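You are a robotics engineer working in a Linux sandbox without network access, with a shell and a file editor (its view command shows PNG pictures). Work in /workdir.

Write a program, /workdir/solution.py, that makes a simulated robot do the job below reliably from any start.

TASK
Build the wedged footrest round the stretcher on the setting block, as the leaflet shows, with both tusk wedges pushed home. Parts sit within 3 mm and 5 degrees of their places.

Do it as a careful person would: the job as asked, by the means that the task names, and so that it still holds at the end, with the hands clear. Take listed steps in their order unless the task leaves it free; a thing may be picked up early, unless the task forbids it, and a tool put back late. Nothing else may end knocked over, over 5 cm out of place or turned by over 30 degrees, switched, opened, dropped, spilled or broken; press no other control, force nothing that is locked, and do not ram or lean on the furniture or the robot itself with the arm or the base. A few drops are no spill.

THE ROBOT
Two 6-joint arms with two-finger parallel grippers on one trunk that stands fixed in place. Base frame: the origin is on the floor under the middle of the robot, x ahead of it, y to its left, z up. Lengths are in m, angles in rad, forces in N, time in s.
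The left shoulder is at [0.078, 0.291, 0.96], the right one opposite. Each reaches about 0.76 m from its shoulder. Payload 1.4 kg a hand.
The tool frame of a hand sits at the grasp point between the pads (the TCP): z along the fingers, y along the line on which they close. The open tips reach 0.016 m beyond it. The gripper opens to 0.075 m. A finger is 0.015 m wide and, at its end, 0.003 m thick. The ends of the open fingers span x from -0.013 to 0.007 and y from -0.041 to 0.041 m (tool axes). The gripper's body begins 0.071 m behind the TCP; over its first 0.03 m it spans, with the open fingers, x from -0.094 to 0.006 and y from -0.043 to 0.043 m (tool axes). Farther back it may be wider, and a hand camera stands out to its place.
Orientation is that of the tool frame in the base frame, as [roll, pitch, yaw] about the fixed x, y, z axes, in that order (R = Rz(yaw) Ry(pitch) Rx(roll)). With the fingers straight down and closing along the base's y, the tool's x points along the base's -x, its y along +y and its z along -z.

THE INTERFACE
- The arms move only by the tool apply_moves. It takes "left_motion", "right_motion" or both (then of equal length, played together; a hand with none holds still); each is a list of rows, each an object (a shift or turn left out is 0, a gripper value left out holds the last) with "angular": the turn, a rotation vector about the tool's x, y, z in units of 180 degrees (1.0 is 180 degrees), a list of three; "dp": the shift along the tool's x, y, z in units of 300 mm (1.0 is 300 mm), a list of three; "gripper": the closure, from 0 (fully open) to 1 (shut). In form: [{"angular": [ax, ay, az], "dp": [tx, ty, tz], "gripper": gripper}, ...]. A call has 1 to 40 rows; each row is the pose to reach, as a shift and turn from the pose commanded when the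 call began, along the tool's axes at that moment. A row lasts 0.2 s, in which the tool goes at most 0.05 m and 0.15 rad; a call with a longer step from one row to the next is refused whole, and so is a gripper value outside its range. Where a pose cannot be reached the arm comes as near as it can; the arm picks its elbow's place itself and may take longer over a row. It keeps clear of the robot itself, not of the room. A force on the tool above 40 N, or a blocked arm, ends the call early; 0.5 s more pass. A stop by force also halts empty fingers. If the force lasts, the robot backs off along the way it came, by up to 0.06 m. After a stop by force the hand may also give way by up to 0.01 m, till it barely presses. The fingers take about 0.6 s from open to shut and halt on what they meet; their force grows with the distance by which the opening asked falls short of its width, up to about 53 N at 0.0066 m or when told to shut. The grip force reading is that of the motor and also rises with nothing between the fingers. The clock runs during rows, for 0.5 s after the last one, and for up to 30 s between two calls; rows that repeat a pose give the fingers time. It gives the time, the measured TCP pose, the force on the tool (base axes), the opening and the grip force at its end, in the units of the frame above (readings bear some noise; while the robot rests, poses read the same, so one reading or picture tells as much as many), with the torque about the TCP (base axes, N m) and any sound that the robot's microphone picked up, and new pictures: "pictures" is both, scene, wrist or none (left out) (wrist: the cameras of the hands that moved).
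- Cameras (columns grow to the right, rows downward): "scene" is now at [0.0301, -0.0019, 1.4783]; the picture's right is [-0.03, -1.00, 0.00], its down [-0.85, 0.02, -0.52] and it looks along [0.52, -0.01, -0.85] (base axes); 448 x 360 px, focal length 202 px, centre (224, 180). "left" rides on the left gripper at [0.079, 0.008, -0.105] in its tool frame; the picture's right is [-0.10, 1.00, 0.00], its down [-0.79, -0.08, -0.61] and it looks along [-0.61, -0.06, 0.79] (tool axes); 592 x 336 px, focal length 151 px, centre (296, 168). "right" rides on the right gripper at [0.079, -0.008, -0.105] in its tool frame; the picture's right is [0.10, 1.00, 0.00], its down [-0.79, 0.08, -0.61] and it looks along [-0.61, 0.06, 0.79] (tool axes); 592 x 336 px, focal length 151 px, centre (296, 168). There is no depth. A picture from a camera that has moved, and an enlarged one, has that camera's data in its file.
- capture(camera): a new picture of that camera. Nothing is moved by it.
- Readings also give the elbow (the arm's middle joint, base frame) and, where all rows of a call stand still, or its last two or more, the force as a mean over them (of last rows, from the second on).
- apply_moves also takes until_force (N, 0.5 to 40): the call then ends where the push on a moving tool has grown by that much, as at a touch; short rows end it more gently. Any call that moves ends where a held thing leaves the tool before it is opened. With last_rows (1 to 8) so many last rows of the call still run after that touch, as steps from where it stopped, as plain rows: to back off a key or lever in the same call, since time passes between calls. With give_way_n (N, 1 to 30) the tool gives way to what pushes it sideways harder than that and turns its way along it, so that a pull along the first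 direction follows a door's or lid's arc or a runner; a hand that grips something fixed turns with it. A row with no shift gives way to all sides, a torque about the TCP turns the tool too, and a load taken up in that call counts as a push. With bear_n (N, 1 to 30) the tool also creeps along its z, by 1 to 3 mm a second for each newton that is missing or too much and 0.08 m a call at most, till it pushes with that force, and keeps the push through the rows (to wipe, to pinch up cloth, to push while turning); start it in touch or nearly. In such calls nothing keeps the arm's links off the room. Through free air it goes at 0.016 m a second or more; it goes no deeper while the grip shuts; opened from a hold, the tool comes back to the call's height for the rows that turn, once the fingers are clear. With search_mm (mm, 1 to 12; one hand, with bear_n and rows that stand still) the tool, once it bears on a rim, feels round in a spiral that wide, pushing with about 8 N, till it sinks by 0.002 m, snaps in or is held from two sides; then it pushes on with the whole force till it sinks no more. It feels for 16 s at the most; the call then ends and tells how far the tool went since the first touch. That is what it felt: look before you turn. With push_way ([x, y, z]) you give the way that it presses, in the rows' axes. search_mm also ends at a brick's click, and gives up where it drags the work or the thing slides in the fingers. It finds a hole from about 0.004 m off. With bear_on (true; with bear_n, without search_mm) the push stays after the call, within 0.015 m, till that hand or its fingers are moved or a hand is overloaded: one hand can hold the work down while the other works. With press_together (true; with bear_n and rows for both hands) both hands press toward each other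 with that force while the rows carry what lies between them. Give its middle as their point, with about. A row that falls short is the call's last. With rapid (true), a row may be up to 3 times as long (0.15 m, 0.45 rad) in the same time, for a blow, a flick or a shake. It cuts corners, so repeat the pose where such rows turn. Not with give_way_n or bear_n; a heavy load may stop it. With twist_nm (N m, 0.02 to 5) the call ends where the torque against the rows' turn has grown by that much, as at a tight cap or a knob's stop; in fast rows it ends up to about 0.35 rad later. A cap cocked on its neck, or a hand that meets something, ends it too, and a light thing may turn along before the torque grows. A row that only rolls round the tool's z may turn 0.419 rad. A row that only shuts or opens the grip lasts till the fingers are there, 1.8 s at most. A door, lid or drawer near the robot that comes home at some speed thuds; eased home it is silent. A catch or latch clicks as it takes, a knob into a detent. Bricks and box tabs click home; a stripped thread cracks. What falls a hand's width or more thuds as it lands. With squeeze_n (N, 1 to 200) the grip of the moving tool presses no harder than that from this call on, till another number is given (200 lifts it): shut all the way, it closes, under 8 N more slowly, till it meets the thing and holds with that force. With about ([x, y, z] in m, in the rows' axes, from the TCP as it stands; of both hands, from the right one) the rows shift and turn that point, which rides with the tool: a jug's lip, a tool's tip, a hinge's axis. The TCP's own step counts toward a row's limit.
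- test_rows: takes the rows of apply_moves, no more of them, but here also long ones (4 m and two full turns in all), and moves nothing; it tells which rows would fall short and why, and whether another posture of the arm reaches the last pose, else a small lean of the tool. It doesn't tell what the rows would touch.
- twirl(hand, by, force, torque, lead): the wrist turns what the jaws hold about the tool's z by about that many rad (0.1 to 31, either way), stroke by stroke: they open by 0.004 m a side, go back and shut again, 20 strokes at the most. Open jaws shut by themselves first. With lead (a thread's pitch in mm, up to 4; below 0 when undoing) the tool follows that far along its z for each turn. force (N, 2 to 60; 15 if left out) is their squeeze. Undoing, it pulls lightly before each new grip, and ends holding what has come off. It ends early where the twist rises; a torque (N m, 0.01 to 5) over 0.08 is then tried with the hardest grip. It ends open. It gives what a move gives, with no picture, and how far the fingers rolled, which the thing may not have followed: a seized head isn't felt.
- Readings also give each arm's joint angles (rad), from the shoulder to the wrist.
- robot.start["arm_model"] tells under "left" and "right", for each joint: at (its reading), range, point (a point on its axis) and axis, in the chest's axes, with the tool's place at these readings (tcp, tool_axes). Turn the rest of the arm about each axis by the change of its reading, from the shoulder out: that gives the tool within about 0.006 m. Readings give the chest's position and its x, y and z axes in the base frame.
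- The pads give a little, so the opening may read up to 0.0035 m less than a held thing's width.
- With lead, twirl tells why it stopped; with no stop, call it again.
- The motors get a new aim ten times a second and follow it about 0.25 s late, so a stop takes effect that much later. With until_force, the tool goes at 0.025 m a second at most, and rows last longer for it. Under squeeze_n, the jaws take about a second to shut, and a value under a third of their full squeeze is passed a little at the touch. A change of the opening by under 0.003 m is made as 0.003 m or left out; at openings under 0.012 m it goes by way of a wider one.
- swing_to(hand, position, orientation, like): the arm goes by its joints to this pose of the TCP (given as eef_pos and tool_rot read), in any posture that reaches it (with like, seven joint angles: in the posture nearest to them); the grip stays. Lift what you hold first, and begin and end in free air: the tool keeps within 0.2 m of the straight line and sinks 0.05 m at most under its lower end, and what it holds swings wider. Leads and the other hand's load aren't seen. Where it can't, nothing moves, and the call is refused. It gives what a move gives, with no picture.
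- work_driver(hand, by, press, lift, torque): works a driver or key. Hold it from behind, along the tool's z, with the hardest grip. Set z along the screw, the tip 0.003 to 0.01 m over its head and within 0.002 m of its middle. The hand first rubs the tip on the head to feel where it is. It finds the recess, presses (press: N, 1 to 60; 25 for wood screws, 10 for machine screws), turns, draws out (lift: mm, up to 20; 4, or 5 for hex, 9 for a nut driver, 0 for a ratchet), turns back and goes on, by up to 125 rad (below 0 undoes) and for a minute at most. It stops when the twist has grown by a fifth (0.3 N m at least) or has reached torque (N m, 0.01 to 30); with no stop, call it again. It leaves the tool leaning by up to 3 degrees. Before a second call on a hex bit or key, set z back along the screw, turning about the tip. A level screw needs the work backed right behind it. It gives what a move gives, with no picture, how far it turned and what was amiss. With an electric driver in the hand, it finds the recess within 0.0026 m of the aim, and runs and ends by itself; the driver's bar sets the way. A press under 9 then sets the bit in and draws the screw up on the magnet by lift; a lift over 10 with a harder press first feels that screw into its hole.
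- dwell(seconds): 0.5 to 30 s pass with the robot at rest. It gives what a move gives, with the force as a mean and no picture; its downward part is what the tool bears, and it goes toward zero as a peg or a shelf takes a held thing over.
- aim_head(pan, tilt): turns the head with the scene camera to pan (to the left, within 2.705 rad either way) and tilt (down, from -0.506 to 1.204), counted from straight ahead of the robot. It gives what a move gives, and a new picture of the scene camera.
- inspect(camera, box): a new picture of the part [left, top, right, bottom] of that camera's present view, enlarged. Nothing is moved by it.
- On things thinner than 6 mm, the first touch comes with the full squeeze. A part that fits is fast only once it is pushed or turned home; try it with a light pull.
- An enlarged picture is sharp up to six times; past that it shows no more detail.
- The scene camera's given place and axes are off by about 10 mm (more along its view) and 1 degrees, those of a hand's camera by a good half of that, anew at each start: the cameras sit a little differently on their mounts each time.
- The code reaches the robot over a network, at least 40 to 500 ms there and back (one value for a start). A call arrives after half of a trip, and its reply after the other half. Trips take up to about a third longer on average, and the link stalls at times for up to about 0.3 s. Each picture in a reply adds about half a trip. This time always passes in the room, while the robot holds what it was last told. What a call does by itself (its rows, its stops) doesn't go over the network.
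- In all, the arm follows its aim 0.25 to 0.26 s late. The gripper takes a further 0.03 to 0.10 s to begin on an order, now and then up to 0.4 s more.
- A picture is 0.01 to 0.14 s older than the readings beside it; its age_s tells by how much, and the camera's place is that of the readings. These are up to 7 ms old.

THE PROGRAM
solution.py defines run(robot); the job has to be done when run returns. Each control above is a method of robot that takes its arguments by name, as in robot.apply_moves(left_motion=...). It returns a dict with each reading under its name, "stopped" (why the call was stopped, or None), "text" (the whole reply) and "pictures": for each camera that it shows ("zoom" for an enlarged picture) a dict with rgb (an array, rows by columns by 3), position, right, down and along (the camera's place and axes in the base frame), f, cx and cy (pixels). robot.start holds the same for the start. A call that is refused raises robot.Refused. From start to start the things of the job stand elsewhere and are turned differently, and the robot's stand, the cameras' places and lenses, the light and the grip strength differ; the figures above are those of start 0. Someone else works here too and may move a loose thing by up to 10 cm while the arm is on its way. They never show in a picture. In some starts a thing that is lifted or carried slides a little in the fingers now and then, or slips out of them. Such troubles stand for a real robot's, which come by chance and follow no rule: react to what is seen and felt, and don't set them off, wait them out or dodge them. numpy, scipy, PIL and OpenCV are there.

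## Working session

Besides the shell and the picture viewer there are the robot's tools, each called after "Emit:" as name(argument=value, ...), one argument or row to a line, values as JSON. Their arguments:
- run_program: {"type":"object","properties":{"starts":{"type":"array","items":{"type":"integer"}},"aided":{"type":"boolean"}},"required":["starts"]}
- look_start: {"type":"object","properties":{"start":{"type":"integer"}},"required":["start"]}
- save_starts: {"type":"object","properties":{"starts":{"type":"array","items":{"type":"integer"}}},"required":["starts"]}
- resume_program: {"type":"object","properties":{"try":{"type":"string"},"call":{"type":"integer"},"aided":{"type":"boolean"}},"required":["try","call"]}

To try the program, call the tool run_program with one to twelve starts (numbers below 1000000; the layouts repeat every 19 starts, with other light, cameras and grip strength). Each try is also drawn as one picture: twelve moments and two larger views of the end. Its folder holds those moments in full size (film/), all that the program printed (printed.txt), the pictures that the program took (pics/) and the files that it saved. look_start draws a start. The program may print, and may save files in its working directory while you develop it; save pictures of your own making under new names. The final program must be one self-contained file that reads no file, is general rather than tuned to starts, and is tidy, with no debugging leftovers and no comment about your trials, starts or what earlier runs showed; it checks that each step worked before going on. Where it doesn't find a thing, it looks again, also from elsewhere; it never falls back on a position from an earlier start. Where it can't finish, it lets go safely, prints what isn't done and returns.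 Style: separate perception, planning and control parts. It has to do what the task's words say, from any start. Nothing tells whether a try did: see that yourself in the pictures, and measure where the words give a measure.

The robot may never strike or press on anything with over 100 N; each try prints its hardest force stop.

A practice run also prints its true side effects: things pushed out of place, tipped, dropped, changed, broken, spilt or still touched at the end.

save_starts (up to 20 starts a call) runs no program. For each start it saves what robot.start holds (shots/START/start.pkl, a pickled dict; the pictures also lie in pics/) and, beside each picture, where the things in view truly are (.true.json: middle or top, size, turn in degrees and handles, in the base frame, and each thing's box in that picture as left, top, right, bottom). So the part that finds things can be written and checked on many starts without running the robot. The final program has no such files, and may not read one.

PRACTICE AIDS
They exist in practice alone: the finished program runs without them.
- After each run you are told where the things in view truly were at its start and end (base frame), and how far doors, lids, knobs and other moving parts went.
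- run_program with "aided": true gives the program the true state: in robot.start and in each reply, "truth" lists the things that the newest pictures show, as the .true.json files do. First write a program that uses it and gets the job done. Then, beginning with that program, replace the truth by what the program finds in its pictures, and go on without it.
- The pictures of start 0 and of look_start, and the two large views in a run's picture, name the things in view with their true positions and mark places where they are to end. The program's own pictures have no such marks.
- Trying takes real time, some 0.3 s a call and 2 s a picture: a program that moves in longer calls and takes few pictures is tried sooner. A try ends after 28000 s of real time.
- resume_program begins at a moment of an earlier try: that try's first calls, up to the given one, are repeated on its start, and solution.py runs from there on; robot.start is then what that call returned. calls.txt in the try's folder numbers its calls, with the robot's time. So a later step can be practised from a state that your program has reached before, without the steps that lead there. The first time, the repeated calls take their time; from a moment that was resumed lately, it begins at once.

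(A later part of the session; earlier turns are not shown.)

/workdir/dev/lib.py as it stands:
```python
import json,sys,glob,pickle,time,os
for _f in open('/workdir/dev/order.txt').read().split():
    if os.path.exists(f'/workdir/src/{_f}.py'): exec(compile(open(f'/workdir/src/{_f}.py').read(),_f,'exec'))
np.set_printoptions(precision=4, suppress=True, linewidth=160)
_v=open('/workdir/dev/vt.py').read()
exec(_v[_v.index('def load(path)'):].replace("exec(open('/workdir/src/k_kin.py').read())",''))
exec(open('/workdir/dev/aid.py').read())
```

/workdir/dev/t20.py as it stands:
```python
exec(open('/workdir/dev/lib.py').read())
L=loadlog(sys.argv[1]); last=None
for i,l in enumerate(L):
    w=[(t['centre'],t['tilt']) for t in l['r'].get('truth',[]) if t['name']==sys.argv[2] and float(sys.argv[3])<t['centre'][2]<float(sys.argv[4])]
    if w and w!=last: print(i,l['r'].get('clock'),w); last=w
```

Emit:
run_program(
  starts=[60,64,73,58,62,68,57,74],
  aided=true,
)

```text
start 60: the program ran to its end; ended at 348 s after 203 calls; force stops 0; side effects: foot wedge1 is still touched; foot leg1 does not stay where it was left; foot leg0 does not stay where it was left; foot stretcher does not stay where it was left; picture: runs/017_start60/film.png
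truly, at the start (base frame, m): leg board middle [0.567, 0.029, 0.8], turned -94.0 degrees; tusk wedge middle [0.391, 0.024, 0.777], turned -82.0 degrees; notched rail middle [0.389, -0.435, 0.756], turned 59.0 degrees; tread board middle [0.481, 0.113, 0.749], turned -5.0 degrees; leg board middle [0.563, -0.381, 0.8], turned -80.0 degrees; tusk wedge middle [0.424, -0.198, 0.777], turned -82.0 degrees; notched rail middle [0.609, -0.158, 0.756], turned 101.0 degrees; tread board middle [0.5, 0.25, 0.749], turned 6.0 degrees; walnut peg middle [0.397, -0.019, 0.766], turned -82.0 degrees; walnut peg middle [0.404, -0.062, 0.766], turned -82.0 degrees; walnut peg middle [0.41, -0.106, 0.766], turned -82.0 degrees; walnut peg middle [0.416, -0.149, 0.766], turned -82.0 degrees; peg holder middle [0.407, -0.084, 0.749], turned -82.0 degrees; tenoned stretcher middle [0.551, -0.15, 0.799], turned -90.0 degrees
truly, at the end (base frame, m): leg board middle [0.454, -0.432, 0.872], turned 95.0 degrees; tusk wedge middle [0.391, 0.021, 0.777], turned -82.0 degrees; notched rail middle [0.401, -0.443, 0.746], turned 59.0 degrees; tread board middle [0.481, 0.113, 0.749], turned -5.0 degrees; leg board middle [0.428, -0.221, 0.85], turned 97.0 degrees; tusk wedge middle [0.426, -0.201, 0.859], turned 97.0 degrees; notched rail middle [0.615, -0.19, 0.756], turned 104.0 degrees; tread board middle [0.5, 0.25, 0.749], turned 6.0 degrees; walnut peg middle [0.403, -0.062, 0.766], turned -82.0 degrees; walnut peg middle [0.41, -0.106, 0.766], turned -82.0 degrees; walnut peg middle [0.416, -0.149, 0.766], turned -82.0 degrees; tenoned stretcher middle [0.44, -0.32, 0.859], turned 97.0 degrees; peg holder middle [0.407, -0.084, 0.749], turned -82.0 degrees; leaflet middle [0.804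, -0.161, 0.873], turned -84.0 degrees

start 64: the program ran to its end; ended at 168 s after 61 calls; force stops 0; side effects: none; picture: runs/017_start64/film.png
truly, at the start (base frame, m): leg board middle [0.452, 0.23, 0.8], turned -98.0 degrees; tusk wedge middle [0.382, -0.003, 0.777], turned -101.0 degrees; notched rail middle [0.446, -0.275, 0.756], turned 0.0 degrees; tread board middle [0.415, 0.344, 0.749], turned 20.0 degrees; leg board middle [0.555, -0.211, 0.8], turned -98.0 degrees; tusk wedge middle [0.339, -0.223, 0.777], turned -101.0 degrees; notched rail middle [0.519, -0.409, 0.756], turned 47.0 degrees; tread board middle [0.528, 0.113, 0.749], turned 5.0 degrees; walnut peg middle [0.374, -0.046, 0.766], turned -101.0 degrees; walnut peg middle [0.365, -0.089, 0.766], turned -101.0 degrees; walnut peg middle [0.357, -0.132, 0.766], turned -101.0 degrees; walnut peg middle [0.348, -0.175, 0.766], turned -101.0 degrees; peg holder middle [0.361, -0.11, 0.749], turned -101.0 degrees; tenoned stretcher middle [0.501, 0.0, 0.799], turned -90.0 degrees
truly, at the end (base frame, m): leg board middle [0.452, 0.256, 0.8], turned -67.0 degrees; tusk wedge middle [0.382, -0.003, 0.777], turned -101.0 degrees; notched rail middle [0.446, -0.275, 0.756], turned 0.0 degrees; tread board middle [0.415, 0.344, 0.749], turned 20.0 degrees; leg board middle [0.555, -0.211, 0.8], turned -98.0 degrees; tusk wedge middle [0.339, -0.223, 0.777], turned -101.0 degrees; notched rail middle [0.519, -0.409, 0.756], turned 47.0 degrees; tread board middle [0.528, 0.113, 0.749], turned 5.0 degrees; walnut peg middle [0.374, -0.046, 0.766], turned -101.0 degrees; walnut peg middle [0.365, -0.089, 0.766], turned -101.0 degrees; walnut peg middle [0.357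, -0.132, 0.766], turned -101.0 degrees; walnut peg middle [0.348, -0.175, 0.766], turned -101.0 degrees; star knob middle [0.396, -0.56, 0.752], turned 90.0 degrees; seat slat middle [0.449, -0.633, 0.75], turned 1.0 degrees; star knob middle [0.476, -0.56, 0.752], turned 90.0 degrees; seat slat middle [0.446, -0.704, 0.75], turned 0.0 degrees

start 73: the program ran to its end; ended at 61 s after 31 calls; force stops 0; side effects: foot rail1 is still touched; picture: runs/017_start73/film.png
truly, at the start (base frame, m): leg board middle [0.453, 0.077, 0.8], turned -96.0 degrees; tusk wedge middle [0.322, 0.099, 0.777], turned -85.0 degrees; notched rail middle [0.474, -0.415, 0.756], turned -2.0 degrees; tread board middle [0.377, 0.181, 0.749], turned -2.0 degrees; leg board middle [0.338, -0.304, 0.8], turned -73.0 degrees; tusk wedge middle [0.341, -0.124, 0.777], turned -85.0 degrees; notched rail middle [0.406, -0.225, 0.756], turned 12.0 degrees; tread board middle [0.378, 0.268, 0.749], turned -2.0 degrees; walnut peg middle [0.326, 0.056, 0.766], turned -85.0 degrees; walnut peg middle [0.329, 0.013, 0.766], turned -85.0 degrees; walnut peg middle [0.333, -0.031, 0.766], turned -85.0 degrees; walnut peg middle [0.337, -0.075, 0.766], turned -85.0 degrees; tenoned stretcher middle [0.451, -0.1, 0.799], turned -90.0 degrees; peg holder middle [0.331, -0.009, 0.749], turned -85.0 degrees
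truly, at the end (base frame, m): leg board middle [0.453, 0.077, 0.8], turned -96.0 degrees; tusk wedge middle [0.322, 0.099, 0.777], turned -85.0 degrees; notched rail middle [0.474, -0.415, 0.756], turned -2.0 degrees; tread board middle [0.377, 0.181, 0.749], turned -2.0 degrees; leg board middle [0.338, -0.304, 0.8], turned -73.0 degrees; tusk wedge middle [0.341, -0.124, 0.777], turned -85.0 degrees; notched rail middle [0.314, -0.246, 0.76], turned 11.0 degrees; tread board middle [0.378, 0.268, 0.749], turned -2.0 degrees; walnut peg middle [0.326, 0.056, 0.766], turned -85.0 degrees; walnut peg middle [0.329, 0.013, 0.766], turned -85.0 degrees; walnut peg middle [0.333, -0.031, 0.766], turned -85.0 degrees; walnut peg middle [0.337, -0.075, 0.766], turned -85.0 degrees; tenoned stretcher middle [0.451, -0.1, 0.799], turned -90.0 degrees; peg holder middle [0.331, -0.009, 0.749], turned -85.0 degrees; star knob middle [0.346, -0.66, 0.752], turned 90.0 degrees; star knob middle [0.426, -0.66, 0.752], turned 90.0 degrees

start 58: the program ran to its end; ended at 315 s after 162 calls; force stops 1, the hardest at 40 N; side effects: foot wedge0 is still touched; picture: runs/017_start58/film.png
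truly, at the start (base frame, m): leg board middle [0.429, 0.239, 0.8], turned -106.0 degrees; tusk wedge middle [0.338, 0.046, 0.777], turned -95.0 degrees; notched rail middle [0.359, -0.359, 0.756], turned 162.0 degrees; tread board middle [0.41, 0.338, 0.749], turned -3.0 degrees; leg board middle [0.473, -0.19, 0.8], turned -69.0 degrees; tusk wedge middle [0.32, -0.177, 0.777], turned -95.0 degrees; notched rail middle [0.344, -0.264, 0.756], turned 8.0 degrees; tread board middle [0.375, 0.437, 0.749], turned 8.0 degrees; walnut peg middle [0.335, 0.003, 0.766], turned -95.0 degrees; walnut peg middle [0.331, -0.041, 0.766], turned -95.0 degrees; walnut peg middle [0.327, -0.085, 0.766], turned -95.0 degrees; walnut peg middle [0.324, -0.128, 0.766], turned -95.0 degrees; peg holder middle [0.329, -0.063, 0.749], turned -95.0 degrees; tenoned stretcher middle [0.451, 0.05, 0.799], turned -90.0 degrees; leaflet middle [0.689, -0.089, 0.873], turned -99.0 degrees
truly, at the end (base frame, m): leg board middle [0.452, 0.146, 0.8], turned -91.0 degrees; tusk wedge middle [0.463, -0.042, 0.995], turned -90.0 degrees; notched rail middle [0.359, -0.359, 0.756], turned 162.0 degrees; tread board middle [0.41, 0.338, 0.749], turned -3.0 degrees; leg board middle [0.449, -0.068, 0.8], turned -91.0 degrees; tusk wedge middle [0.32, -0.177, 0.777], turned -94.0 degrees; notched rail middle [0.344, -0.264, 0.756], turned 8.0 degrees; tread board middle [0.375, 0.437, 0.749], turned 8.0 degrees; walnut peg middle [0.333, 0.003, 0.766], turned -94.0 degrees; walnut peg middle [0.33, -0.041, 0.766], turned -94.0 degrees; walnut peg middle [0.326, -0.084, 0.766], turned -94.0 degrees; walnut peg middle [0.323, -0.128, 0.766], turned -94.0 degrees; tenoned stretcher middle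 [0.451, 0.036, 0.799], turned -91.0 degrees; leaflet middle [0.689, -0.089, 0.873], turned -99.0 degrees; peg holder middle [0.328, -0.063, 0.749], turned -94.0 degrees

start 62: the program ran to its end; ended at 465 s after 258 calls; force stops 0; side effects: foot wedge0 is still touched; picture: runs/017_start62/film.png
truly, at the start (base frame, m): leg board middle [0.419, 0.233, 0.8], turned -88.0 degrees; tusk wedge middle [0.262, 0.087, 0.777], turned -77.0 degrees; notched rail middle [0.373, -0.253, 0.756], turned 11.0 degrees; tread board middle [0.49, 0.319, 0.749], turned -5.0 degrees; leg board middle [0.427, -0.135, 0.8], turned -79.0 degrees; tusk wedge middle [0.313, -0.131, 0.777], turned -77.0 degrees; notched rail middle [0.397, -0.389, 0.756], turned -169.0 degrees; tread board middle [0.525, 0.436, 0.749], turned 9.0 degrees; walnut peg middle [0.272, 0.045, 0.766], turned -77.0 degrees; walnut peg middle [0.282, 0.002, 0.766], turned -77.0 degrees; walnut peg middle [0.292, -0.041, 0.766], turned -77.0 degrees; walnut peg middle [0.302, -0.083, 0.766], turned -77.0 degrees; peg holder middle [0.287, -0.019, 0.749], turned -77.0 degrees; tenoned stretcher middle [0.451, 0.05, 0.799], turned -90.0 degrees
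truly, at the end (base frame, m): leg board middle [0.452, 0.142, 0.8], turned -89.0 degrees; tusk wedge middle [0.476, -0.046, 1.035], turned -90.0 degrees; notched rail middle [0.373, -0.253, 0.756], turned 11.0 degrees; tread board middle [0.49, 0.319, 0.749], turned -5.0 degrees; leg board middle [0.451, -0.074, 0.8], turned -91.0 degrees; tusk wedge middle [0.313, -0.131, 0.777], turned -77.0 degrees; notched rail middle [0.397, -0.389, 0.756], turned -169.0 degrees; tread board middle [0.525, 0.436, 0.749], turned 9.0 degrees; walnut peg middle [0.271, 0.045, 0.766], turned -77.0 degrees; walnut peg middle [0.281, 0.002, 0.766], turned -77.0 degrees; walnut peg middle [0.291, -0.041, 0.766], turned -77.0 degrees; walnut peg middle [0.302, -0.084, 0.766], turned -77.0 degrees; tenoned stretcher middle [0.451, 0.031, 0.799], turned -90.0 degrees; leaflet middle [0.703, -0.066, 0.873], turned -110.0 degrees; peg holder middle [0.286, -0.019, 0.749], turned -77.0 degrees

start 68: the program ran to its end; ended at 1185 s after 645 calls; force stops 0; side effects: none; picture: runs/017_start68/film.png
truly, at the start (base frame, m): leg board middle [0.371, 0.199, 0.8], turned -88.0 degrees; tusk wedge middle [0.385, 0.146, 0.777], turned -91.0 degrees; notched rail middle [0.514, -0.402, 0.756], turned 20.0 degrees; tread board middle [0.467, 0.332, 0.749], turned -10.0 degrees; leg board middle [0.41, -0.175, 0.8], turned -62.0 degrees; tusk wedge middle [0.381, -0.078, 0.777], turned -91.0 degrees; notched rail middle [0.409, -0.276, 0.756], turned 175.0 degrees; tread board middle [0.515, 0.433, 0.749], turned 179.0 degrees; walnut peg middle [0.384, 0.103, 0.766], turned -91.0 degrees; walnut peg middle [0.383, 0.059, 0.766], turned -91.0 degrees; walnut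 peg middle [0.383, 0.015, 0.766], turned -91.0 degrees; walnut peg middle [0.382, -0.029, 0.766], turned -91.0 degrees; peg holder middle [0.383, 0.037, 0.749], turned -91.0 degrees; tenoned stretcher middle [0.501, 0.05, 0.799], turned -90.0 degrees
truly, at the end (base frame, m): leg board middle [0.501, 0.149, 0.8], turned -90.0 degrees; tusk wedge middle [0.5, 0.167, 0.805], turned 90.0 degrees; notched rail middle [0.553, 0.049, 0.844], turned 90.0 degrees; tread board middle [0.466, 0.048, 0.869], turned -90.0 degrees; leg board middle [0.501, -0.051, 0.8], turned -90.0 degrees; tusk wedge middle [0.501, -0.069, 0.805], turned -90.0 degrees; notched rail middle [0.449, 0.049, 0.844], turned -90.0 degrees; tread board middle [0.536, 0.048, 0.869], turned 90.0 degrees; walnut peg middle [0.466, -0.051, 0.858], turned -103.0 degrees; walnut peg middle [0.465, 0.149, 0.858], turned -34.0 degrees; walnut peg middle [0.536, -0.051, 0.858], turned -56.0 degrees; walnut peg middle [0.536, 0.149, 0.858], turned -90.0 degrees; star knob middle [0.396, -0.51, 0.752], turned 90.0 degrees; seat slat middle [0.449, -0.583, 0.75], turned 1.0 degrees; seat slat middle [0.446, -0.654, 0.75], turned 0.0 degrees; star knob middle [0.476, -0.51, 0.752], turned 90.0 degrees

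start 57: the program ran to its end; ended at 797 s after 475 calls; force stops 0; side effects: none; picture: runs/017_start57/film.png
truly, at the start (base frame, m): leg board middle [0.512, 0.18, 0.8], turned -86.0 degrees; tusk wedge middle [0.395, 0.027, 0.777], turned -81.0 degrees; notched rail middle [0.507, -0.302, 0.756], turned 4.0 degrees; tread board middle [0.503, 0.277, 0.749], turned -5.0 degrees; leg board middle [0.6, -0.232, 0.8], turned -74.0 degrees; tusk wedge middle [0.43, -0.194, 0.777], turned -81.0 degrees; notched rail middle [0.499, -0.423, 0.756], turned 148.0 degrees; tread board middle [0.491, 0.414, 0.749], turned -4.0 degrees; walnut peg middle [0.401, -0.015, 0.766], turned -81.0 degrees; walnut peg middle [0.409, -0.059, 0.766], turned -81.0 degrees; walnut peg middle [0.416, -0.102, 0.766], turned -81.0 degrees; walnut peg middle [0.423, -0.145, 0.766], turned -81.0 degrees; peg holder middle [0.412, -0.08, 0.749], turned -81.0 degrees; tenoned stretcher middle [0.551, 0.0, 0.799], turned -90.0 degrees
truly, at the end (base frame, m): leg board middle [0.552, 0.1, 0.8], turned -90.0 degrees; tusk wedge middle [0.552, 0.118, 0.805], turned 90.0 degrees; notched rail middle [0.499, 0.001, 0.844], turned 89.0 degrees; tread board middle [0.516, 0.001, 0.869], turned -90.0 degrees; leg board middle [0.551, -0.1, 0.8], turned -90.0 degrees; tusk wedge middle [0.55, -0.118, 0.805], turned -90.0 degrees; notched rail middle [0.603, 0.0, 0.844], turned -91.0 degrees; tread board middle [0.586, -0.001, 0.869], turned -90.0 degrees; walnut peg middle [0.516, -0.1, 0.858], turned -53.0 degrees; walnut peg middle [0.586, -0.1, 0.858], turned 11.0 degrees; walnut peg middle [0.517, 0.1, 0.858], turned -55.0 degrees; walnut peg middle [0.587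, 0.099, 0.858], turned -56.0 degrees; star knob middle [0.446, -0.56, 0.752], turned 90.0 degrees; seat slat middle [0.499, -0.633, 0.75], turned 1.0 degrees; star knob middle [0.526, -0.56, 0.752], turned 90.0 degrees

start 74: the program ran to its end; ended at 183 s after 111 calls; force stops 0; side effects: none; picture: runs/017_start74/film.png
truly, at the start (base frame, m): leg board middle [0.553, 0.276, 0.8], turned -85.0 degrees; tusk wedge middle [0.361, 0.276, 0.777], turned -94.0 degrees; notched rail middle [0.536, -0.221, 0.756], turned -180.0 degrees; tread board middle [0.532, 0.389, 0.749], turned 15.0 degrees; leg board middle [0.618, -0.077, 0.8], turned -98.0 degrees; tusk wedge middle [0.347, 0.052, 0.777], turned -94.0 degrees; notched rail middle [0.5, -0.364, 0.756], turned 11.0 degrees; tread board middle [0.505, 0.529, 0.749], turned -5.0 degrees; walnut peg middle [0.358, 0.233, 0.766], turned -94.0 degrees; walnut peg middle [0.356, 0.189, 0.766], turned -94.0 degrees; walnut peg middle [0.353, 0.145, 0.766], turned -94.0 degrees; walnut peg middle [0.35, 0.101, 0.766], turned -94.0 degrees; peg holder middle [0.354, 0.167, 0.749], turned -94.0 degrees; tenoned stretcher middle [0.551, 0.1, 0.799], turned -90.0 degrees
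truly, at the end (base frame, m): leg board middle [0.55, 0.237, 0.8], turned -90.0 degrees; tusk wedge middle [0.361, 0.276, 0.777], turned -94.0 degrees; notched rail middle [0.536, -0.221, 0.756], turned -180.0 degrees; tread board middle [0.532, 0.389, 0.749], turned 15.0 degrees; leg board middle [0.618, -0.077, 0.8], turned -98.0 degrees; tusk wedge middle [0.347, 0.052, 0.777], turned -94.0 degrees; notched rail middle [0.5, -0.364, 0.756], turned 11.0 degrees; tread board middle [0.505, 0.529, 0.749], turned -5.0 degrees; walnut peg middle [0.358, 0.233, 0.766], turned -94.0 degrees; walnut peg middle [0.356, 0.189, 0.766], turned -94.0 degrees; walnut peg middle [0.353, 0.145, 0.766], turned -94.0 degrees; walnut peg middle [0.35, 0.101, 0.766], turned -94.0 degrees; star knob middle [0.446, -0.46, 0.752], turned 90.0 degrees; seat slat middle [0.496, -0.604, 0.75], turned 0.0 degrees; seat slat middle [0.499, -0.533, 0.75], turned 1.0 degrees
```

```bash
cd /workdir; for s in 60 64 73 58 62 68 57 74; do echo "== $s"; grep -E 'FITTED|Trouble|Error|END|LOST|Not done|>> (shift|recentre|press)' runs/017_start$s/dbg.txt | sed -E 's/hand\[[^]]*\]//' | cut -c1-170; done
```

```text
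== 60
[15] >> shift rail 
[15] >> shift rail 
[15] >> shift rail 
[15] >> shift rail 
[104] FITTED leg 1 0 [ 0.6  0.3 -0.3] 0.2 233s 
[175] look r  str:0.99/227 peg:1.00/96 leg:0.97/675 rai:1.00/36 leg:0.95/158 rai:1.00/36 | leg[-2.8  0.3 -0.1 -0.1 -0.4 -0.1] LOST ['wedge'] (2.7s)
Trouble: the wedge is not where it was
[182] look r  str:0.19/176 peg:0.43/119 leg:0.13/320 rai:1.00/13 leg:0.00/8 rai:1.00/13 peg:0.10/8 wed:0.76/30 | str[-1.3  0.2  0.   0.   0.   0.7] peg[ 3.8 -0.5  0.   0.
Trouble: the stretcher is not where it was
[189] look r  str:0.23/172 peg:0.11/141 leg:0.07/29 leg:0.07/188 wed:0.49/58 | wed[12.6 -0.2  3.2  0.2  6.2  0. ] LOST ['stretcher', 'peg holder', 'wedge'] (3.5s)
Trouble: the stretcher is not where it was
[196] look r  str:0.33/171 peg:0.15/164 leg:0.00/11 tre:0.66/6 leg:0.17/235 peg:0.16/22 wed:0.74/29 | wed[-32.3  -0.3   9.5   0.3 -22.7   0. ] LOST ['stretcher', 'peg hol
Trouble: the stretcher is not where it was
[203] look r  str:0.56/78 peg:0.54/102 tre:1.00/4 leg:0.14/112 wed:0.69/23 | str[-1.3 -0.4  0.   0.   0.   0.1] tre[ 1.6 -0.2  0.   0.   0.   0.1] wed[ 19.2  -0.  -12.6  
Not done: the wedge is not where it was
END 203 410
== 64
[15] >> shift leg 
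[36] >> shift tread 
[36] >> shift tread 
Trouble: the tread can't be got out of the way
[48] >> shift tread 
[48] >> shift tread 
Trouble: the tread can't be got out of the way
[59] >> shift tread 
[59] >> shift tread 
Trouble: the tread can't be got out of the way
END 61 263
== 73
[15] >> shift rail 
Trouble: the arm fell short of its aim
Trouble: swing_to was refused: it found no way there; nothing moved
Trouble: swing_to was refused: it found no way there; nothing moved
Not done: swing_to was refused: it found no way there; nothing moved
END 28 96
== 58
[92] FITTED leg 1 0 [ 0.4 -0.2 -0.4] 0.2 203s 
Trouble: stopped in row 7 (right hand): the force on the tool passed its limit at 40 N (the readings are from after the stop); the commanded pose is now the measured one
Trouble: there is no spot to put the wedge down
Trouble: there is no spot to put the wedge down
Not done: there is no spot to put the wedge down
END 162 331
== 62
[102] FITTED leg 1 0 [ 0.4  0.1 -0.1] 0.3 197s 
Trouble: the wedge does not go into its seat
Trouble: there is no spot to put the wedge down
Trouble: there is no spot to put the wedge down
Trouble: there is no spot to put the wedge down
Not done: there is no spot to put the wedge down
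END 258 497
== 68
[97] FITTED leg 1 0 [ 0.4 -0.4 -0.4] 0.4 199s 
Trouble: the wedge does not go into its seat
[315] FITTED leg 1 0 [ 0.3 -0.4 -0.6] 0.4 561s 
[350] FITTED wedge 1 0 [ 0.3 -0.1 -2.8] 0.8 613s [[384, 146, 777, -91.0, 0], [502, -69, 805, -89.0, 0]]
[386] FITTED wedge -1 0 [ 0.  -0.1 -1.2] 0.6 668s [[499, 166, 805, 91.0, 0], [502, -69, 805, -89.0, 0]]
[418] FITTED rail 0 1 [-0.3 -0.1  0.2] 0.4 714s 
[448] >> recentre right
[455] FITTED rail 0 -1 [-0.2  0.8  0.5] 0.4 777s 
[486] FITTED peg 1 1 [-0.3  0.2 -0.3] 0.6 822s 
[521] FITTED peg -1 1 [ 0.2  0.2 -0.2] 0.6 880s 
[551] FITTED peg 1 -1 [-0.2  0.1 -0.2] 0.1 926s 
[585] FITTED peg -1 -1 [0.4 0.3 0. ] 0.4 976s 
[614] FITTED tread 0 1 [1.1 0.2 0.2] 0.2 1020s 
[635] >> recentre left
[642] look l  str:0.57/3 peg:1.00/100 leg:1.00/41 rai:0.89/57 tre:0.99/192 leg:1.00/49 tre:0.97/291 |  LOST ['stretcher'] (4.3s)
Trouble: the stretcher is not where it was
END 645 1074
== 57
[110] FITTED leg 1 0 [ 0.9  0.5 -0.6] 0.3 212s 
[150] FITTED wedge 1 0 [-0.   0.1 -0.1] 1.3 261s [[395, 27, 777, -81.0, 0], [551, -118, 807, -90.0, 1]]
[187] FITTED wedge -1 0 [-0.   0.  -1.5] 0.5 309s [[552, 117, 805, 90.0, 0], [551, -119, 805, -90.0, 0]]
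[228] FITTED rail 0 1 [ 0.1  0.2 -0.1] 0.8 370s 
[258] >> recentre right
[265] FITTED rail 0 -1 [-0.1  0.5  0.3] 0.3 426s 
[298] FITTED peg 1 1 [-0.3  0.2  0.3] 0.7 468s 
[337] FITTED peg -1 1 [0.3 0.1 0.5] 0.2 522s 
[368] FITTED peg 1 -1 [-0.   0.1  0.5] 0.3 561s 
[408] FITTED peg -1 -1 [ 0.4 -0.1  0.6] 0.5 614s 
[439] FITTED tread 0 1 [ 0.6 -0.   0.3] 0.3 668s 
[465] >> recentre left
[472] FITTED tread 0 -1 [ 0.1 -0.3  0.1] 0.4 715s 
END 475 718
== 74
[45] look r  str:0.33/161 leg:0.78/63 rai:0.68/48 rai:0.53/58 | leg[54.3 40.3  0.   0.   0.  17.8] LOST ['stretcher'] (3.5s)
Trouble: the stretcher is not where it was
[72] look r  str:0.34/159 leg:0.76/73 rai:0.78/52 rai:0.40/63 | leg[45.5 18.1  0.   0.   0.  13.3] rai[0.3 1.4 0.  0.  0.  0.3] LOST ['stretcher', 'rail'] (2.1s)
Trouble: the stretcher is not where it was
[101] look r  str:0.49/149 leg:0.76/62 rai:0.35/75 rai:0.34/72 | leg[61.8  4.1  0.   0.   0.   7. ] LOST ['rail', 'rail'] (2.1s)
Trouble: the rail is not where it was
END 111 173
```

```bash
cd /workdir; sed -n '/FITTED leg/,$p' runs/017_start62/dbg.txt | head -60 | sed -E 's/ lag\[.*//' | cut -c1-190; python3 dev/t20.py 017_start62 'tenoned stretcher' 0 2 | cut -c1-80 | head -30
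```

```text
[102] FITTED leg 1 0 [ 0.4  0.1 -0.1] 0.3 197s 
[102] plan wedge [268.  96. 777.] ('right', array([11., -0., 30.]), 'tilt', 40, 'yaw', 103, 89, 'lean', 0, 1, 'drop', 0) (0.5s)
[105] look r hand[ 2.6 -0.2 -1.4 -0.3 -0.4 -0.1] str:0.91/44 peg:1.00/26 tre:0.96/42 leg:0.97/184 tre:1.00/28 wed:1.00/18 |   (0.9s)
[106]   move r err[ 0.8  0.5  1.6  0.2 -0.5 -0. ]
[108] look r hand[ 0.1  0.1 -0.2 -0.  -0.2 -0. ] str:1.00/49 peg:1.00/112 tre:1.00/20 leg:0.99/120 tre:1.00/62 peg:1.00/43 peg:1.00/10 wed:0.99/97 |   (1.4s)
[109]   move r err[-0.9 -0.2  0.9 -0.1 -0.   0.1]
[110]   move r err[-0.7 -1.2 -2.7 -0.2  0.4 -0.1]
[111]   move r err[-0.1 -0.1 -0.9  0.1  0.2  0.1]
[112] opening 0 [0.0111]
[113]   move r err[-1.2 -0.7 -4.  -0.3  0.2  0.2]
[114]   move r err[ 0.5  1.7 -0.9  0.2 -0.   0.1]
[115] look r hand[-0.2 -0.1  0.3 -0.   0.   0. ] tre:1.00/58 tre:1.00/82 wed:1.00/53 |   (1.0s)
[118] look r hand[-0.7  1.   0.4  0.2  0.   0.1] str:0.98/213 peg:0.99/226 leg:1.00/529 tre:1.00/53 leg:0.98/144 tre:1.00/64 peg:1.00/20 peg:1.00/22 peg:1.00/30 peg:1.00/24 wed:1.00/65 |   (
[119]   move r err[-2.8  9.1 38.1  4.8  0.2  0.3]
[119] >> sink right  33 
[120]   move r err[-0.3 11.  45.2  5.2 -0.6 -0.2]
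[121]   move r err[ 2.2  9.9 44.8  6.3 -1.2  0.6]
[122]   move r err[ 3.7  9.9 44.6  6.8 -1.3  0.6]
[123]   move r err[ 4.3 11.  44.6  6.8 -1.4  0.4]
[124]   move r err[ 5.5 10.9 44.2  6.9 -1.3  0.3]
[127] look r hand[-0.3  0.1  1.6  0.8  0.1  0.1] str:0.96/397 peg:0.97/205 leg:0.99/662 tre:0.91/51 leg:0.96/358 tre:1.00/57 peg:1.00/21 peg:1.00/21 peg:1.00/31 peg:1.00/18 wed:1.00/92 | str
[128]   move r err[ 4.8 10.  45.8  6.9 -1.7 -0.1]
[129]   move r err[ 5.  10.8 46.   6.7 -2.6  0.2]
[130]   move r err[ 5.2 12.3 45.5  7.2 -3.2  0.3]
[131]   move r err[ 6.  12.7 45.7  7.1 -3.9  0.1]
[132]   move r err[ 6.8 13.3 45.6  7.3 -4.   0.2]
[133]   move r err[ 7.9 15.6 56.4  8.8 -4.2 -0. ]
[134]   move r err[ 9.6 17.3 59.9  9.4 -4.5  0.2]
[135]   move r err[10.2 16.3 44.7  7.7 -5.3  0.7]
[136]   move r err[11.1 16.2 44.9  7.8 -5.4  0.3]
[137]   move r err[11.4 16.7 44.8  7.8 -5.3  0. ]
[138]   move r err[11.7 17.1 44.7  7.9 -5.4  0.2]
[139]   move r err[12.5 16.7 44.7  7.9 -5.6 -0. ]
[140]   move r err[12.7 16.6 44.6  7.9 -5.8 -0.1]
[141]   move r err[12.8 17.1 44.6  7.9 -5.9  0.2]
[142]   move r err[13.1 17.  44.7  7.9 -5.8 -0. ]
[143]   move r err[13.7 17.1 44.5  7.9 -5.9 -0. ]
[144]   move r err[14.  16.2 44.8  7.9 -6.  -0.1]
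[145]   move r err[14.6 19.7 55.6  9.4 -6.3  0.1]
[146]   move r err[15.6 21.3 59.3  9.8 -6.5  0.3]
[147]   move r err[15.3 16.9 44.4  7.8 -6.4 -0.1]
[148]   move r err[16.3 16.5 44.4  7.7 -6.6  0. ]
[149]   move r err[16.  14.5 37.5  6.6 -6.5 -0.5]
[150]   move r err[-0.4  0.2  3.1  1.3 -1.2 -1.3]
[151]   move r err[-0.6  0.2  2.8  1.1 -1.  -0.3]
[154] look r hand[-0.2  0.1  0.5  0.1 -0.2 -0.1] str:0.48/395 peg:0.70/185 leg:0.35/746 tre:0.90/65 leg:0.57/277 tre:1.00/35 peg:0.89/24 peg:1.00/21 peg:1.00/14 peg:1.00/11 wed:0.86/23 | tre
[155]   move r err[ 4.  15.1 35.6  6.2 -2.   0.4]
[156]   move r err[ 4.1 15.1 35.4  6.3 -2.1  0.1]
[157]   move r err[ 4.5 15.  35.3  6.5 -2.2  0.2]
[158]   move r err[ 5.  15.  35.4  6.5 -2.3  0.1]
[159]   move r err[ 5.4 15.1 35.4  6.4 -2.2 -0. ]
[160]   move r err[ 6.4 15.7 46.6  7.3 -2.  -0.5]
[161]   move r err[ 6.6 17.2 50.7  7.8 -2.3 -0. ]
[162]   move r err[ 7.6 16.1 35.7  6.7 -2.9  0.2]
[163]   move r err[ 7.6 16.1 35.6  6.6 -3.2  0.2]
[164]   move r err[ 8.  15.7 35.6  6.7 -3.   0. ]
[165]   move r err[ 8.2 15.3 35.2  6.8 -3.1  0.1]
[166]   move r err[ 8.2 15.4 35.3  6.4 -3.2 -0.2]
[167]   move r err[ 8.5 14.6 35.5  6.4 -3.1 -0.1]
[168]   move r err[ 8.7 14.8 35.3  6.3 -3.1 -0. ]
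0 0.0 [([0.451, 0.05, 0.799], 0)]
79 133.9 [([0.451, 0.051, 0.799], 0)]
86 141.7 [([0.451, 0.05, 0.799], 0)]
119 188.3 [([0.451, 0.053, 0.799], 0)]
120 191.2 [([0.451, 0.054, 0.799], 0)]
121 193.5 [([0.452, 0.054, 0.799], 0)]
126 None [([0.452, 0.053, 0.799], 0)]
128 203.2 [([0.452, 0.054, 0.799], 0)]
133 214.5 [([0.452, 0.055, 0.799], 0)]
135 219.5 [([0.452, 0.054, 0.799], 0)]
136 221.6 [([0.452, 0.053, 0.799], 0)]
138 225.7 [([0.451, 0.053, 0.799], 0)]
145 241.2 [([0.451, 0.055, 0.799], 0)]
147 246.2 [([0.451, 0.054, 0.799], 0)]
149 250.4 [([0.451, 0.052, 0.799], 0)]
150 252.5 [([0.451, 0.028, 0.799], 0)]
155 261.4 [([0.451, 0.029, 0.799], 0)]
161 274.9 [([0.451, 0.03, 0.799], 0)]
214 382.6 [([0.451, 0.031, 0.799], 0)]
```

```bash
cd /workdir; sed -n '/FITTED leg/,$p' runs/017_start60/dbg.txt | sed -n '2p;12,75p' | sed -E 's/ lag\[.*//; s/(str|peg|leg|rai|tre):(0.9[0-9]|1.00)\/[0-9]+ //g' | cut -c1-150; python3 dev/t20.py 017_start60 'tusk wedge' 0.78 2 | cut -c1-80 | tail -22
```

```text
[104] plan wedge [ 416. -204.  777.] ('right', array([ 4.,  0., 32.]), 'tilt', 0, 'yaw', -82, -91, 'lean', 0, 1, 'drop', 0) (0.6s)
[117] look r hand[ 0.6 -0.3  0.7 -0.1 -0.2 -0.1] wed:1.00/58 |   (0.8s)
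[120] look r hand[-0.3  0.8  1.1  0.2  0.   0. ] wed:1.00/82 |   (1.3s)
[121]   move r err[-4.9  6.  37.8  1.9 -1.9  0.6]
[121] >> sink right  33 
[122]   move r err[-3.7  5.4 44.1  3.2 -1.6  0.1]
[123]   move r err[-1.7  6.1 44.3  2.  -0.8  0.3]
[124]   move r err[-0.2  5.1 44.6  2.3 -0.2  0.1]
[125]   move r err[ 0.5  3.7 44.1  2.7 -0.2  0.2]
[126]   move r err[ 1.3  3.1 44.5  2.8 -0.4 -0. ]
[129] look r hand[-0.4  0.8  2.6  0.3  0.   0.1] wed:0.96/125 |   (1.9s)
[130]   move r err[ 0.8  3.7 46.4  3.3 -0.8 -0.1]
[131]   move r err[ 1.8  2.8 46.5  3.  -0.5 -0.1]
[132]   move r err[ 1.5  3.4 46.4  3.1 -0.9  0. ]
[133]   move r err[ 1.8  3.3 46.4  3.  -1.2 -0.1]
[134]   move r err[ 1.8  2.8 46.5  2.9 -1.6 -0.1]
[135]   move r err[ 1.6  2.9 57.5  3.5 -2.4  0. ]
[136]   move r err[ 1.9  2.5 61.3  3.5 -2.6 -0.2]
[137]   move r err[ 3.   3.  46.7  2.8 -2.2 -0.1]
[138]   move r err[ 3.1  3.  46.3  2.8 -2.4 -0. ]
[139]   move r err[ 2.5  3.  46.2  3.  -2.9 -0.1]
[140]   move r err[ 2.3  2.6 46.1  2.9 -3.3 -0.2]
[141]   move r err[ 2.4  3.  46.1  2.8 -3.3 -0.1]
[142]   move r err[ 2.4  2.  46.2  2.8 -3.7 -0. ]
[143]   move r err[ 2.1  1.7 46.   2.7 -3.9 -0.1]
[144]   move r err[ 1.9  2.  46.3  2.7 -4.4  0.2]
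[145]   move r err[ 1.4  2.3 46.2  2.6 -4.4 -0.3]
[146]   move r err[ 1.4  2.2 46.2  2.4 -4.6  0.1]
[147]   move r err[ 1.5  1.3 57.1  3.1 -5.3  0.1]
[148]   move r err[ 2.7  1.2 60.5  3.2 -5.3 -0.1]
[149]   move r err[ 3.3  0.3 46.1  2.4 -5.6 -0.4]
[150]   move r err[ 3.8  1.7 45.9  2.4 -5.6 -0.1]
[151]   move r err[ 3.9  1.6 45.8  2.2 -5.7  0.1]
[152]   move r err[ 4.5  0.3 45.8  2.3 -5.7  0. ]
[153]   move r err[ 4.6  1.2 45.7  2.3 -5.9  0. ]
[156] look r hand[ 0.9 -0.5  2.2  0.1 -0.2 -0.2] wed:0.96/117 |   (2.0s)
[157]   move r err[ 6.2  0.4 46.9  2.2 -6.2 -0.2]
[158]   move r err[ 6.4 -0.1 46.9  2.1 -6.4 -0.2]
[159]   move r err[ 6.5  0.7 46.6  2.1 -6.3  0. ]
[160]   move r err[ 6.6 -1.2 46.5  2.1 -6.5 -0.1]
[161]   move r err[-7.8 -9.6 -1.9 -1.6  0.5  0.2]
[162]   move r err[-6.8 -7.6  9.8 -1.4  0.4  0. ]
[163]   move r err[-6.6 -8.1 13.6 -1.1  0.6  0. ]
[164]   move r err[-4.9 -5.6 -1.3 -1.3  1.5 -0.1]
[165]   move r err[-3.9 -4.6 -1.2 -0.8  0.9  0. ]
[166]   move r err[-2.7 -2.4 -1.8 -0.6  0.4  0.1]
[167]   move r err[  0.6   3.1 -13.4  -0.    0.3   0.3]
[168]   move r err[ 0.3  2.  -2.8  0.1  0.5 -0.2]
[169]   move r err[ 0.4  0.2  1.   0.2  0.2 -0. ]
[170]   move r err[ 0.2  1.  -0.3 -0.  -0.1  0.3]
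[171]   move r err[-0.   1.3  4.1  0.  -0.2  0.1]
[171] >> drive right   
[172]   move r err[-0.1  0.4 -0.6  0.   0.3 -0. ]
[175] look r hand[-0.8 -0.4 -2.3 -0.2  0.1 -0.1] | leg[-2.8  0.3 -0.1 -0.1 -0.4 -0.1] LOST ['wedge'] (2.7s)
Trouble: the wedge is not where it was
[175] >> take_stock
[175] >> retire left
[176] opening 0.0336 [0.0336]
[176] >> retire right
[177] opening 0 [0.0108]
[178]   move r err[ -2.1  -5.1 -13.1  -1.7   1.   -0.4]
[179]   move r err[-1.4 -4.8 -3.4 -1.8  0.5 -0.1]
[179] >> deliver 
[182] look r hand[-0.3 -0.1  0.4 -0.1  0.1  0.1] str:0.19/176 peg:0.43/119 leg:0.13/320 leg:0.00/8 peg:0.10/8 wed:0.76/30 | str[-1.3  0.2  0.   0.   0
Trouble: the stretcher is not where it was
166 288.8 [([0.548, -0.273, 0.839], 1)]
167 290.9 [([0.55, -0.266, 0.826], 1)]
168 293.1 [([0.551, -0.267, 0.837], 1)]
169 295.2 [([0.551, -0.268, 0.841], 0)]
170 298.2 [([0.551, -0.267, 0.828], 0)]
171 301.7 [([0.551, -0.266, 0.805], 0)]
178 309.7 [([0.549, -0.273, 0.82], 2)]
179 311.2 [([0.55, -0.273, 0.869], 2)]
180 314.1 [([0.42, -0.21, 0.862], 5)]
184 318.4 [([0.42, -0.211, 0.862], 5)]
185 320.1 [([0.418, -0.22, 0.878], 8)]
186 321.4 [([0.423, -0.215, 0.904], 7)]
187 329.0 [([0.424, -0.192, 0.862], 5)]
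192 335.4 [([0.422, -0.179, 0.877], 8)]
193 336.6 [([0.423, -0.184, 0.905], 7)]
194 338.1 [([0.42, -0.179, 0.864], 10)]
198 342.6 [([0.42, -0.18, 0.864], 10)]
199 344.3 [([0.419, -0.17, 0.882], 13)]
200 345.6 [([0.42, -0.174, 0.905], 12)]
201 347.6 [([0.426, -0.202, 0.859], 10)]
202 None [([0.426, -0.201, 0.859], 10)]
203 None [([0.426, -0.201, 0.859], 9)]
```

```bash
cd /workdir; python3 dev/t20.py 017_start57 'tusk wedge' 0.78 0.83 | cut -c1-100; sed -n '/>> sink right  33/,/FITTED wedge -1/p' runs/017_start57/dbg.txt | grep -A9 -B2 'drive' | sed -E 's/(str|peg|leg|rai|tre):(0.9[0-9]|1.00)\/[0-9]+ //g' | cut -c1-150;  python3 dev/t20.py 017_start68 'tusk wedge' 0.78 0.815 | cut -c1-100;
```

```text
121 195.6 [([0.429, -0.194, 0.813], 2)]
138 221.4 [([0.55, -0.119, 0.829], 1)]
139 224.9 [([0.551, -0.118, 0.807], 1)]
160 256.6 [([0.393, 0.027, 0.812], 1), ([0.551, -0.118, 0.807], 1)]
161 258.4 [([0.551, -0.118, 0.807], 1)]
167 271.8 [([0.551, -0.118, 0.806], 1)]
174 282.1 [([0.551, -0.118, 0.805], 0)]
175 284.4 [([0.551, 0.119, 0.825], 1), ([0.551, -0.119, 0.805], 0)]
176 287.7 [([0.552, 0.117, 0.806], 0), ([0.551, -0.119, 0.805], 0)]
177 289.9 [([0.552, 0.117, 0.805], 0), ([0.551, -0.119, 0.805], 0)]
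213 350.9 [([0.552, 0.118, 0.805], 0), ([0.551, -0.118, 0.805], 0)]
214 353.0 [([0.552, 0.117, 0.805], 0), ([0.551, -0.118, 0.805], 0)]
216 357.3 [([0.552, 0.118, 0.805], 0), ([0.551, -0.118, 0.805], 0)]
218 361.5 [([0.552, 0.117, 0.805], 0), ([0.551, -0.118, 0.805], 0)]
221 365.2 [([0.552, 0.118, 0.805], 0), ([0.551, -0.118, 0.805], 0)]
258 430.1 [([0.552, 0.118, 0.805], 0), ([0.55, -0.118, 0.805], 0)]
[138]   move r err[-0.6  0.3 -4.3 -0.1  0.2 -0.2] lag[ 0.6 -0.1 -1.   0.  -0.  -0.1]
[139]   move r err[ 0.6  0.7  3.   0.4 -0.3  0.1] lag[ 0.4 -0.3 -1.  -0.1  0.1 -0.1]
[139] >> drive right   
[140]   move r err[ 0.1 -0.5 -2.3  0.   0.4  0. ] lag[ 0.4 -0.2 -1.  -0.1 -0.1 -0.1]
[143] look r hand[ 0.5  0.4 -0.   0.1 -0.1 -0. ] wed:1.00/19 |   (2.3s)
[144]   move r err[ 0.7 -0.2  0.8  0.2 -0.  -0.1] lag[0. 0. 0. 0. 0. 0.]
[145] opening 0.0188 [0.0188]
[146]   move r err[ 1.   0.1 -5.4 -0.   0.3  0. ] lag[-0.6 -0.   3.2  0.  -0.2 -0. ]
[147]   move r err[ 1.9  0.4 -0.2 -0.   0.1  0.1] lag[-1.8 -0.3  3.4  0.  -0.2 -0.1]
[150] look r hand[-0.1  0.1 -0.4  0.  -0.   0. ] wed:1.00/21 wed:1.00/48 | wed[-0.   0.1 -0.1 -0.2 -0.1  1.3]  (2.0s)
[150] FITTED wedge 1 0 [-0.   0.1 -0.1] 1.3 261s [[395, 27, 777, -81.0, 0], [551, -118, 807, -90.0, 1]]
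[150] plan wedge [399.  15. 777.] ('left', array([ 3.,  0., 32.]), 'tilt', -9, 'yaw', -82, 90, 'lean', 0, 1, 'drop', 0) (0.0s)
--
[175]   move l err[-0.4  1.6 -2.4  0.   0.3  0.2] lag[ 0.4 -0.6  1.2 -0.1 -0.2 -0. ]
[176]   move l err[ 0.9  1.5  4.1 -0.1 -0.2  0.1] lag[ 0.2 -1.1  1.2 -0.1 -0.2 -0.1]
[176] >> drive left   
[177]   move l err[-0.   0.3 -2.   0.5  0.   0.1] lag[ 0.2 -1.2  1.2 -0.3 -0.2 -0.1]
[180] look l hand[ 0.3 -0.5 -0.6 -0.1  0.2 -0. ] wed:1.00/10 wed:1.00/11 |   (2.1s)
[181]   move l err[ 0.2 -0.7  0.6 -0.1 -0.2 -0.1] lag[0. 0. 0. 0. 0. 0.]
[182] opening 0.019200000000000002 [0.0192]
[183]   move l err[ 0.4 -0.2 -1.8  0.1  0.1  0.1] lag[-0.2  0.1  1.1 -0.1 -0.  -0.1]
[184]   move l err[-0.1 -0.7 -5.3  0.2  0.4  0.2] lag[-0.2  0.5  4.3 -0.2 -0.3 -0.2]
[187] look l hand[-0.  -0.6 -0.4  0.   0.2 -0.1] wed:0.98/38 wed:1.00/11 | wed[-0.   0.  -1.5 -0.3 -0.   0.4]  (2.0s)
[187] FITTED wedge -1 0 [-0.   0.  -1.5] 0.5 309s [[552, 117, 805, 90.0, 0], [551, -119, 805, -90.0, 0]]
108 185.8 [([0.379, -0.079, 0.813], 1)]
245 473.3 [([0.381, -0.079, 0.806], 1)]
246 475.9 [([0.38, -0.08, 0.791], 1)]
247 478.1 [([0.38, -0.08, 0.793], 1)]
248 480.3 [([0.38, -0.08, 0.794], 1)]
249 482.5 [([0.381, -0.079, 0.795], 1)]
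253 486.5 [([0.38, -0.077, 0.794], 0)]
254 489.5 [([0.379, -0.078, 0.781], 0)]
326 600.7 [([0.378, -0.078, 0.814], 0)]
339 623.9 [([0.502, -0.069, 0.805], 0)]
361 664.8 [([0.383, 0.147, 0.811], 1), ([0.502, -0.069, 0.805], 0)]
362 666.6 [([0.502, -0.069, 0.805], 0)]
375 694.0 [([0.5, 0.167, 0.806], 0), ([0.502, -0.069, 0.805], 0)]
376 696.4 [([0.5, 0.167, 0.805], 0), ([0.502, -0.069, 0.805], 0)]
380 699.5 [([0.499, 0.167, 0.805], 0), ([0.502, -0.069, 0.805], 0)]
381 700.9 [([0.499, 0.166, 0.805], 0), ([0.502, -0.069, 0.805], 0)]
407 750.7 [([0.5, 0.166, 0.805], 0), ([0.502, -0.069, 0.805], 0)]
411 757.0 [([0.5, 0.167, 0.805], 0), ([0.502, -0.069, 0.805], 0)]
412 759.8 [([0.501, 0.167, 0.805], 0), ([0.502, -0.069, 0.805], 0)]
448 828.9 [([0.501, 0.167, 0.805], 0), ([0.501, -0.069, 0.805], 0)]
513 944.3 [([0.5, 0.167, 0.805], 0), ([0.501, -0.069, 0.805], 0)]
```

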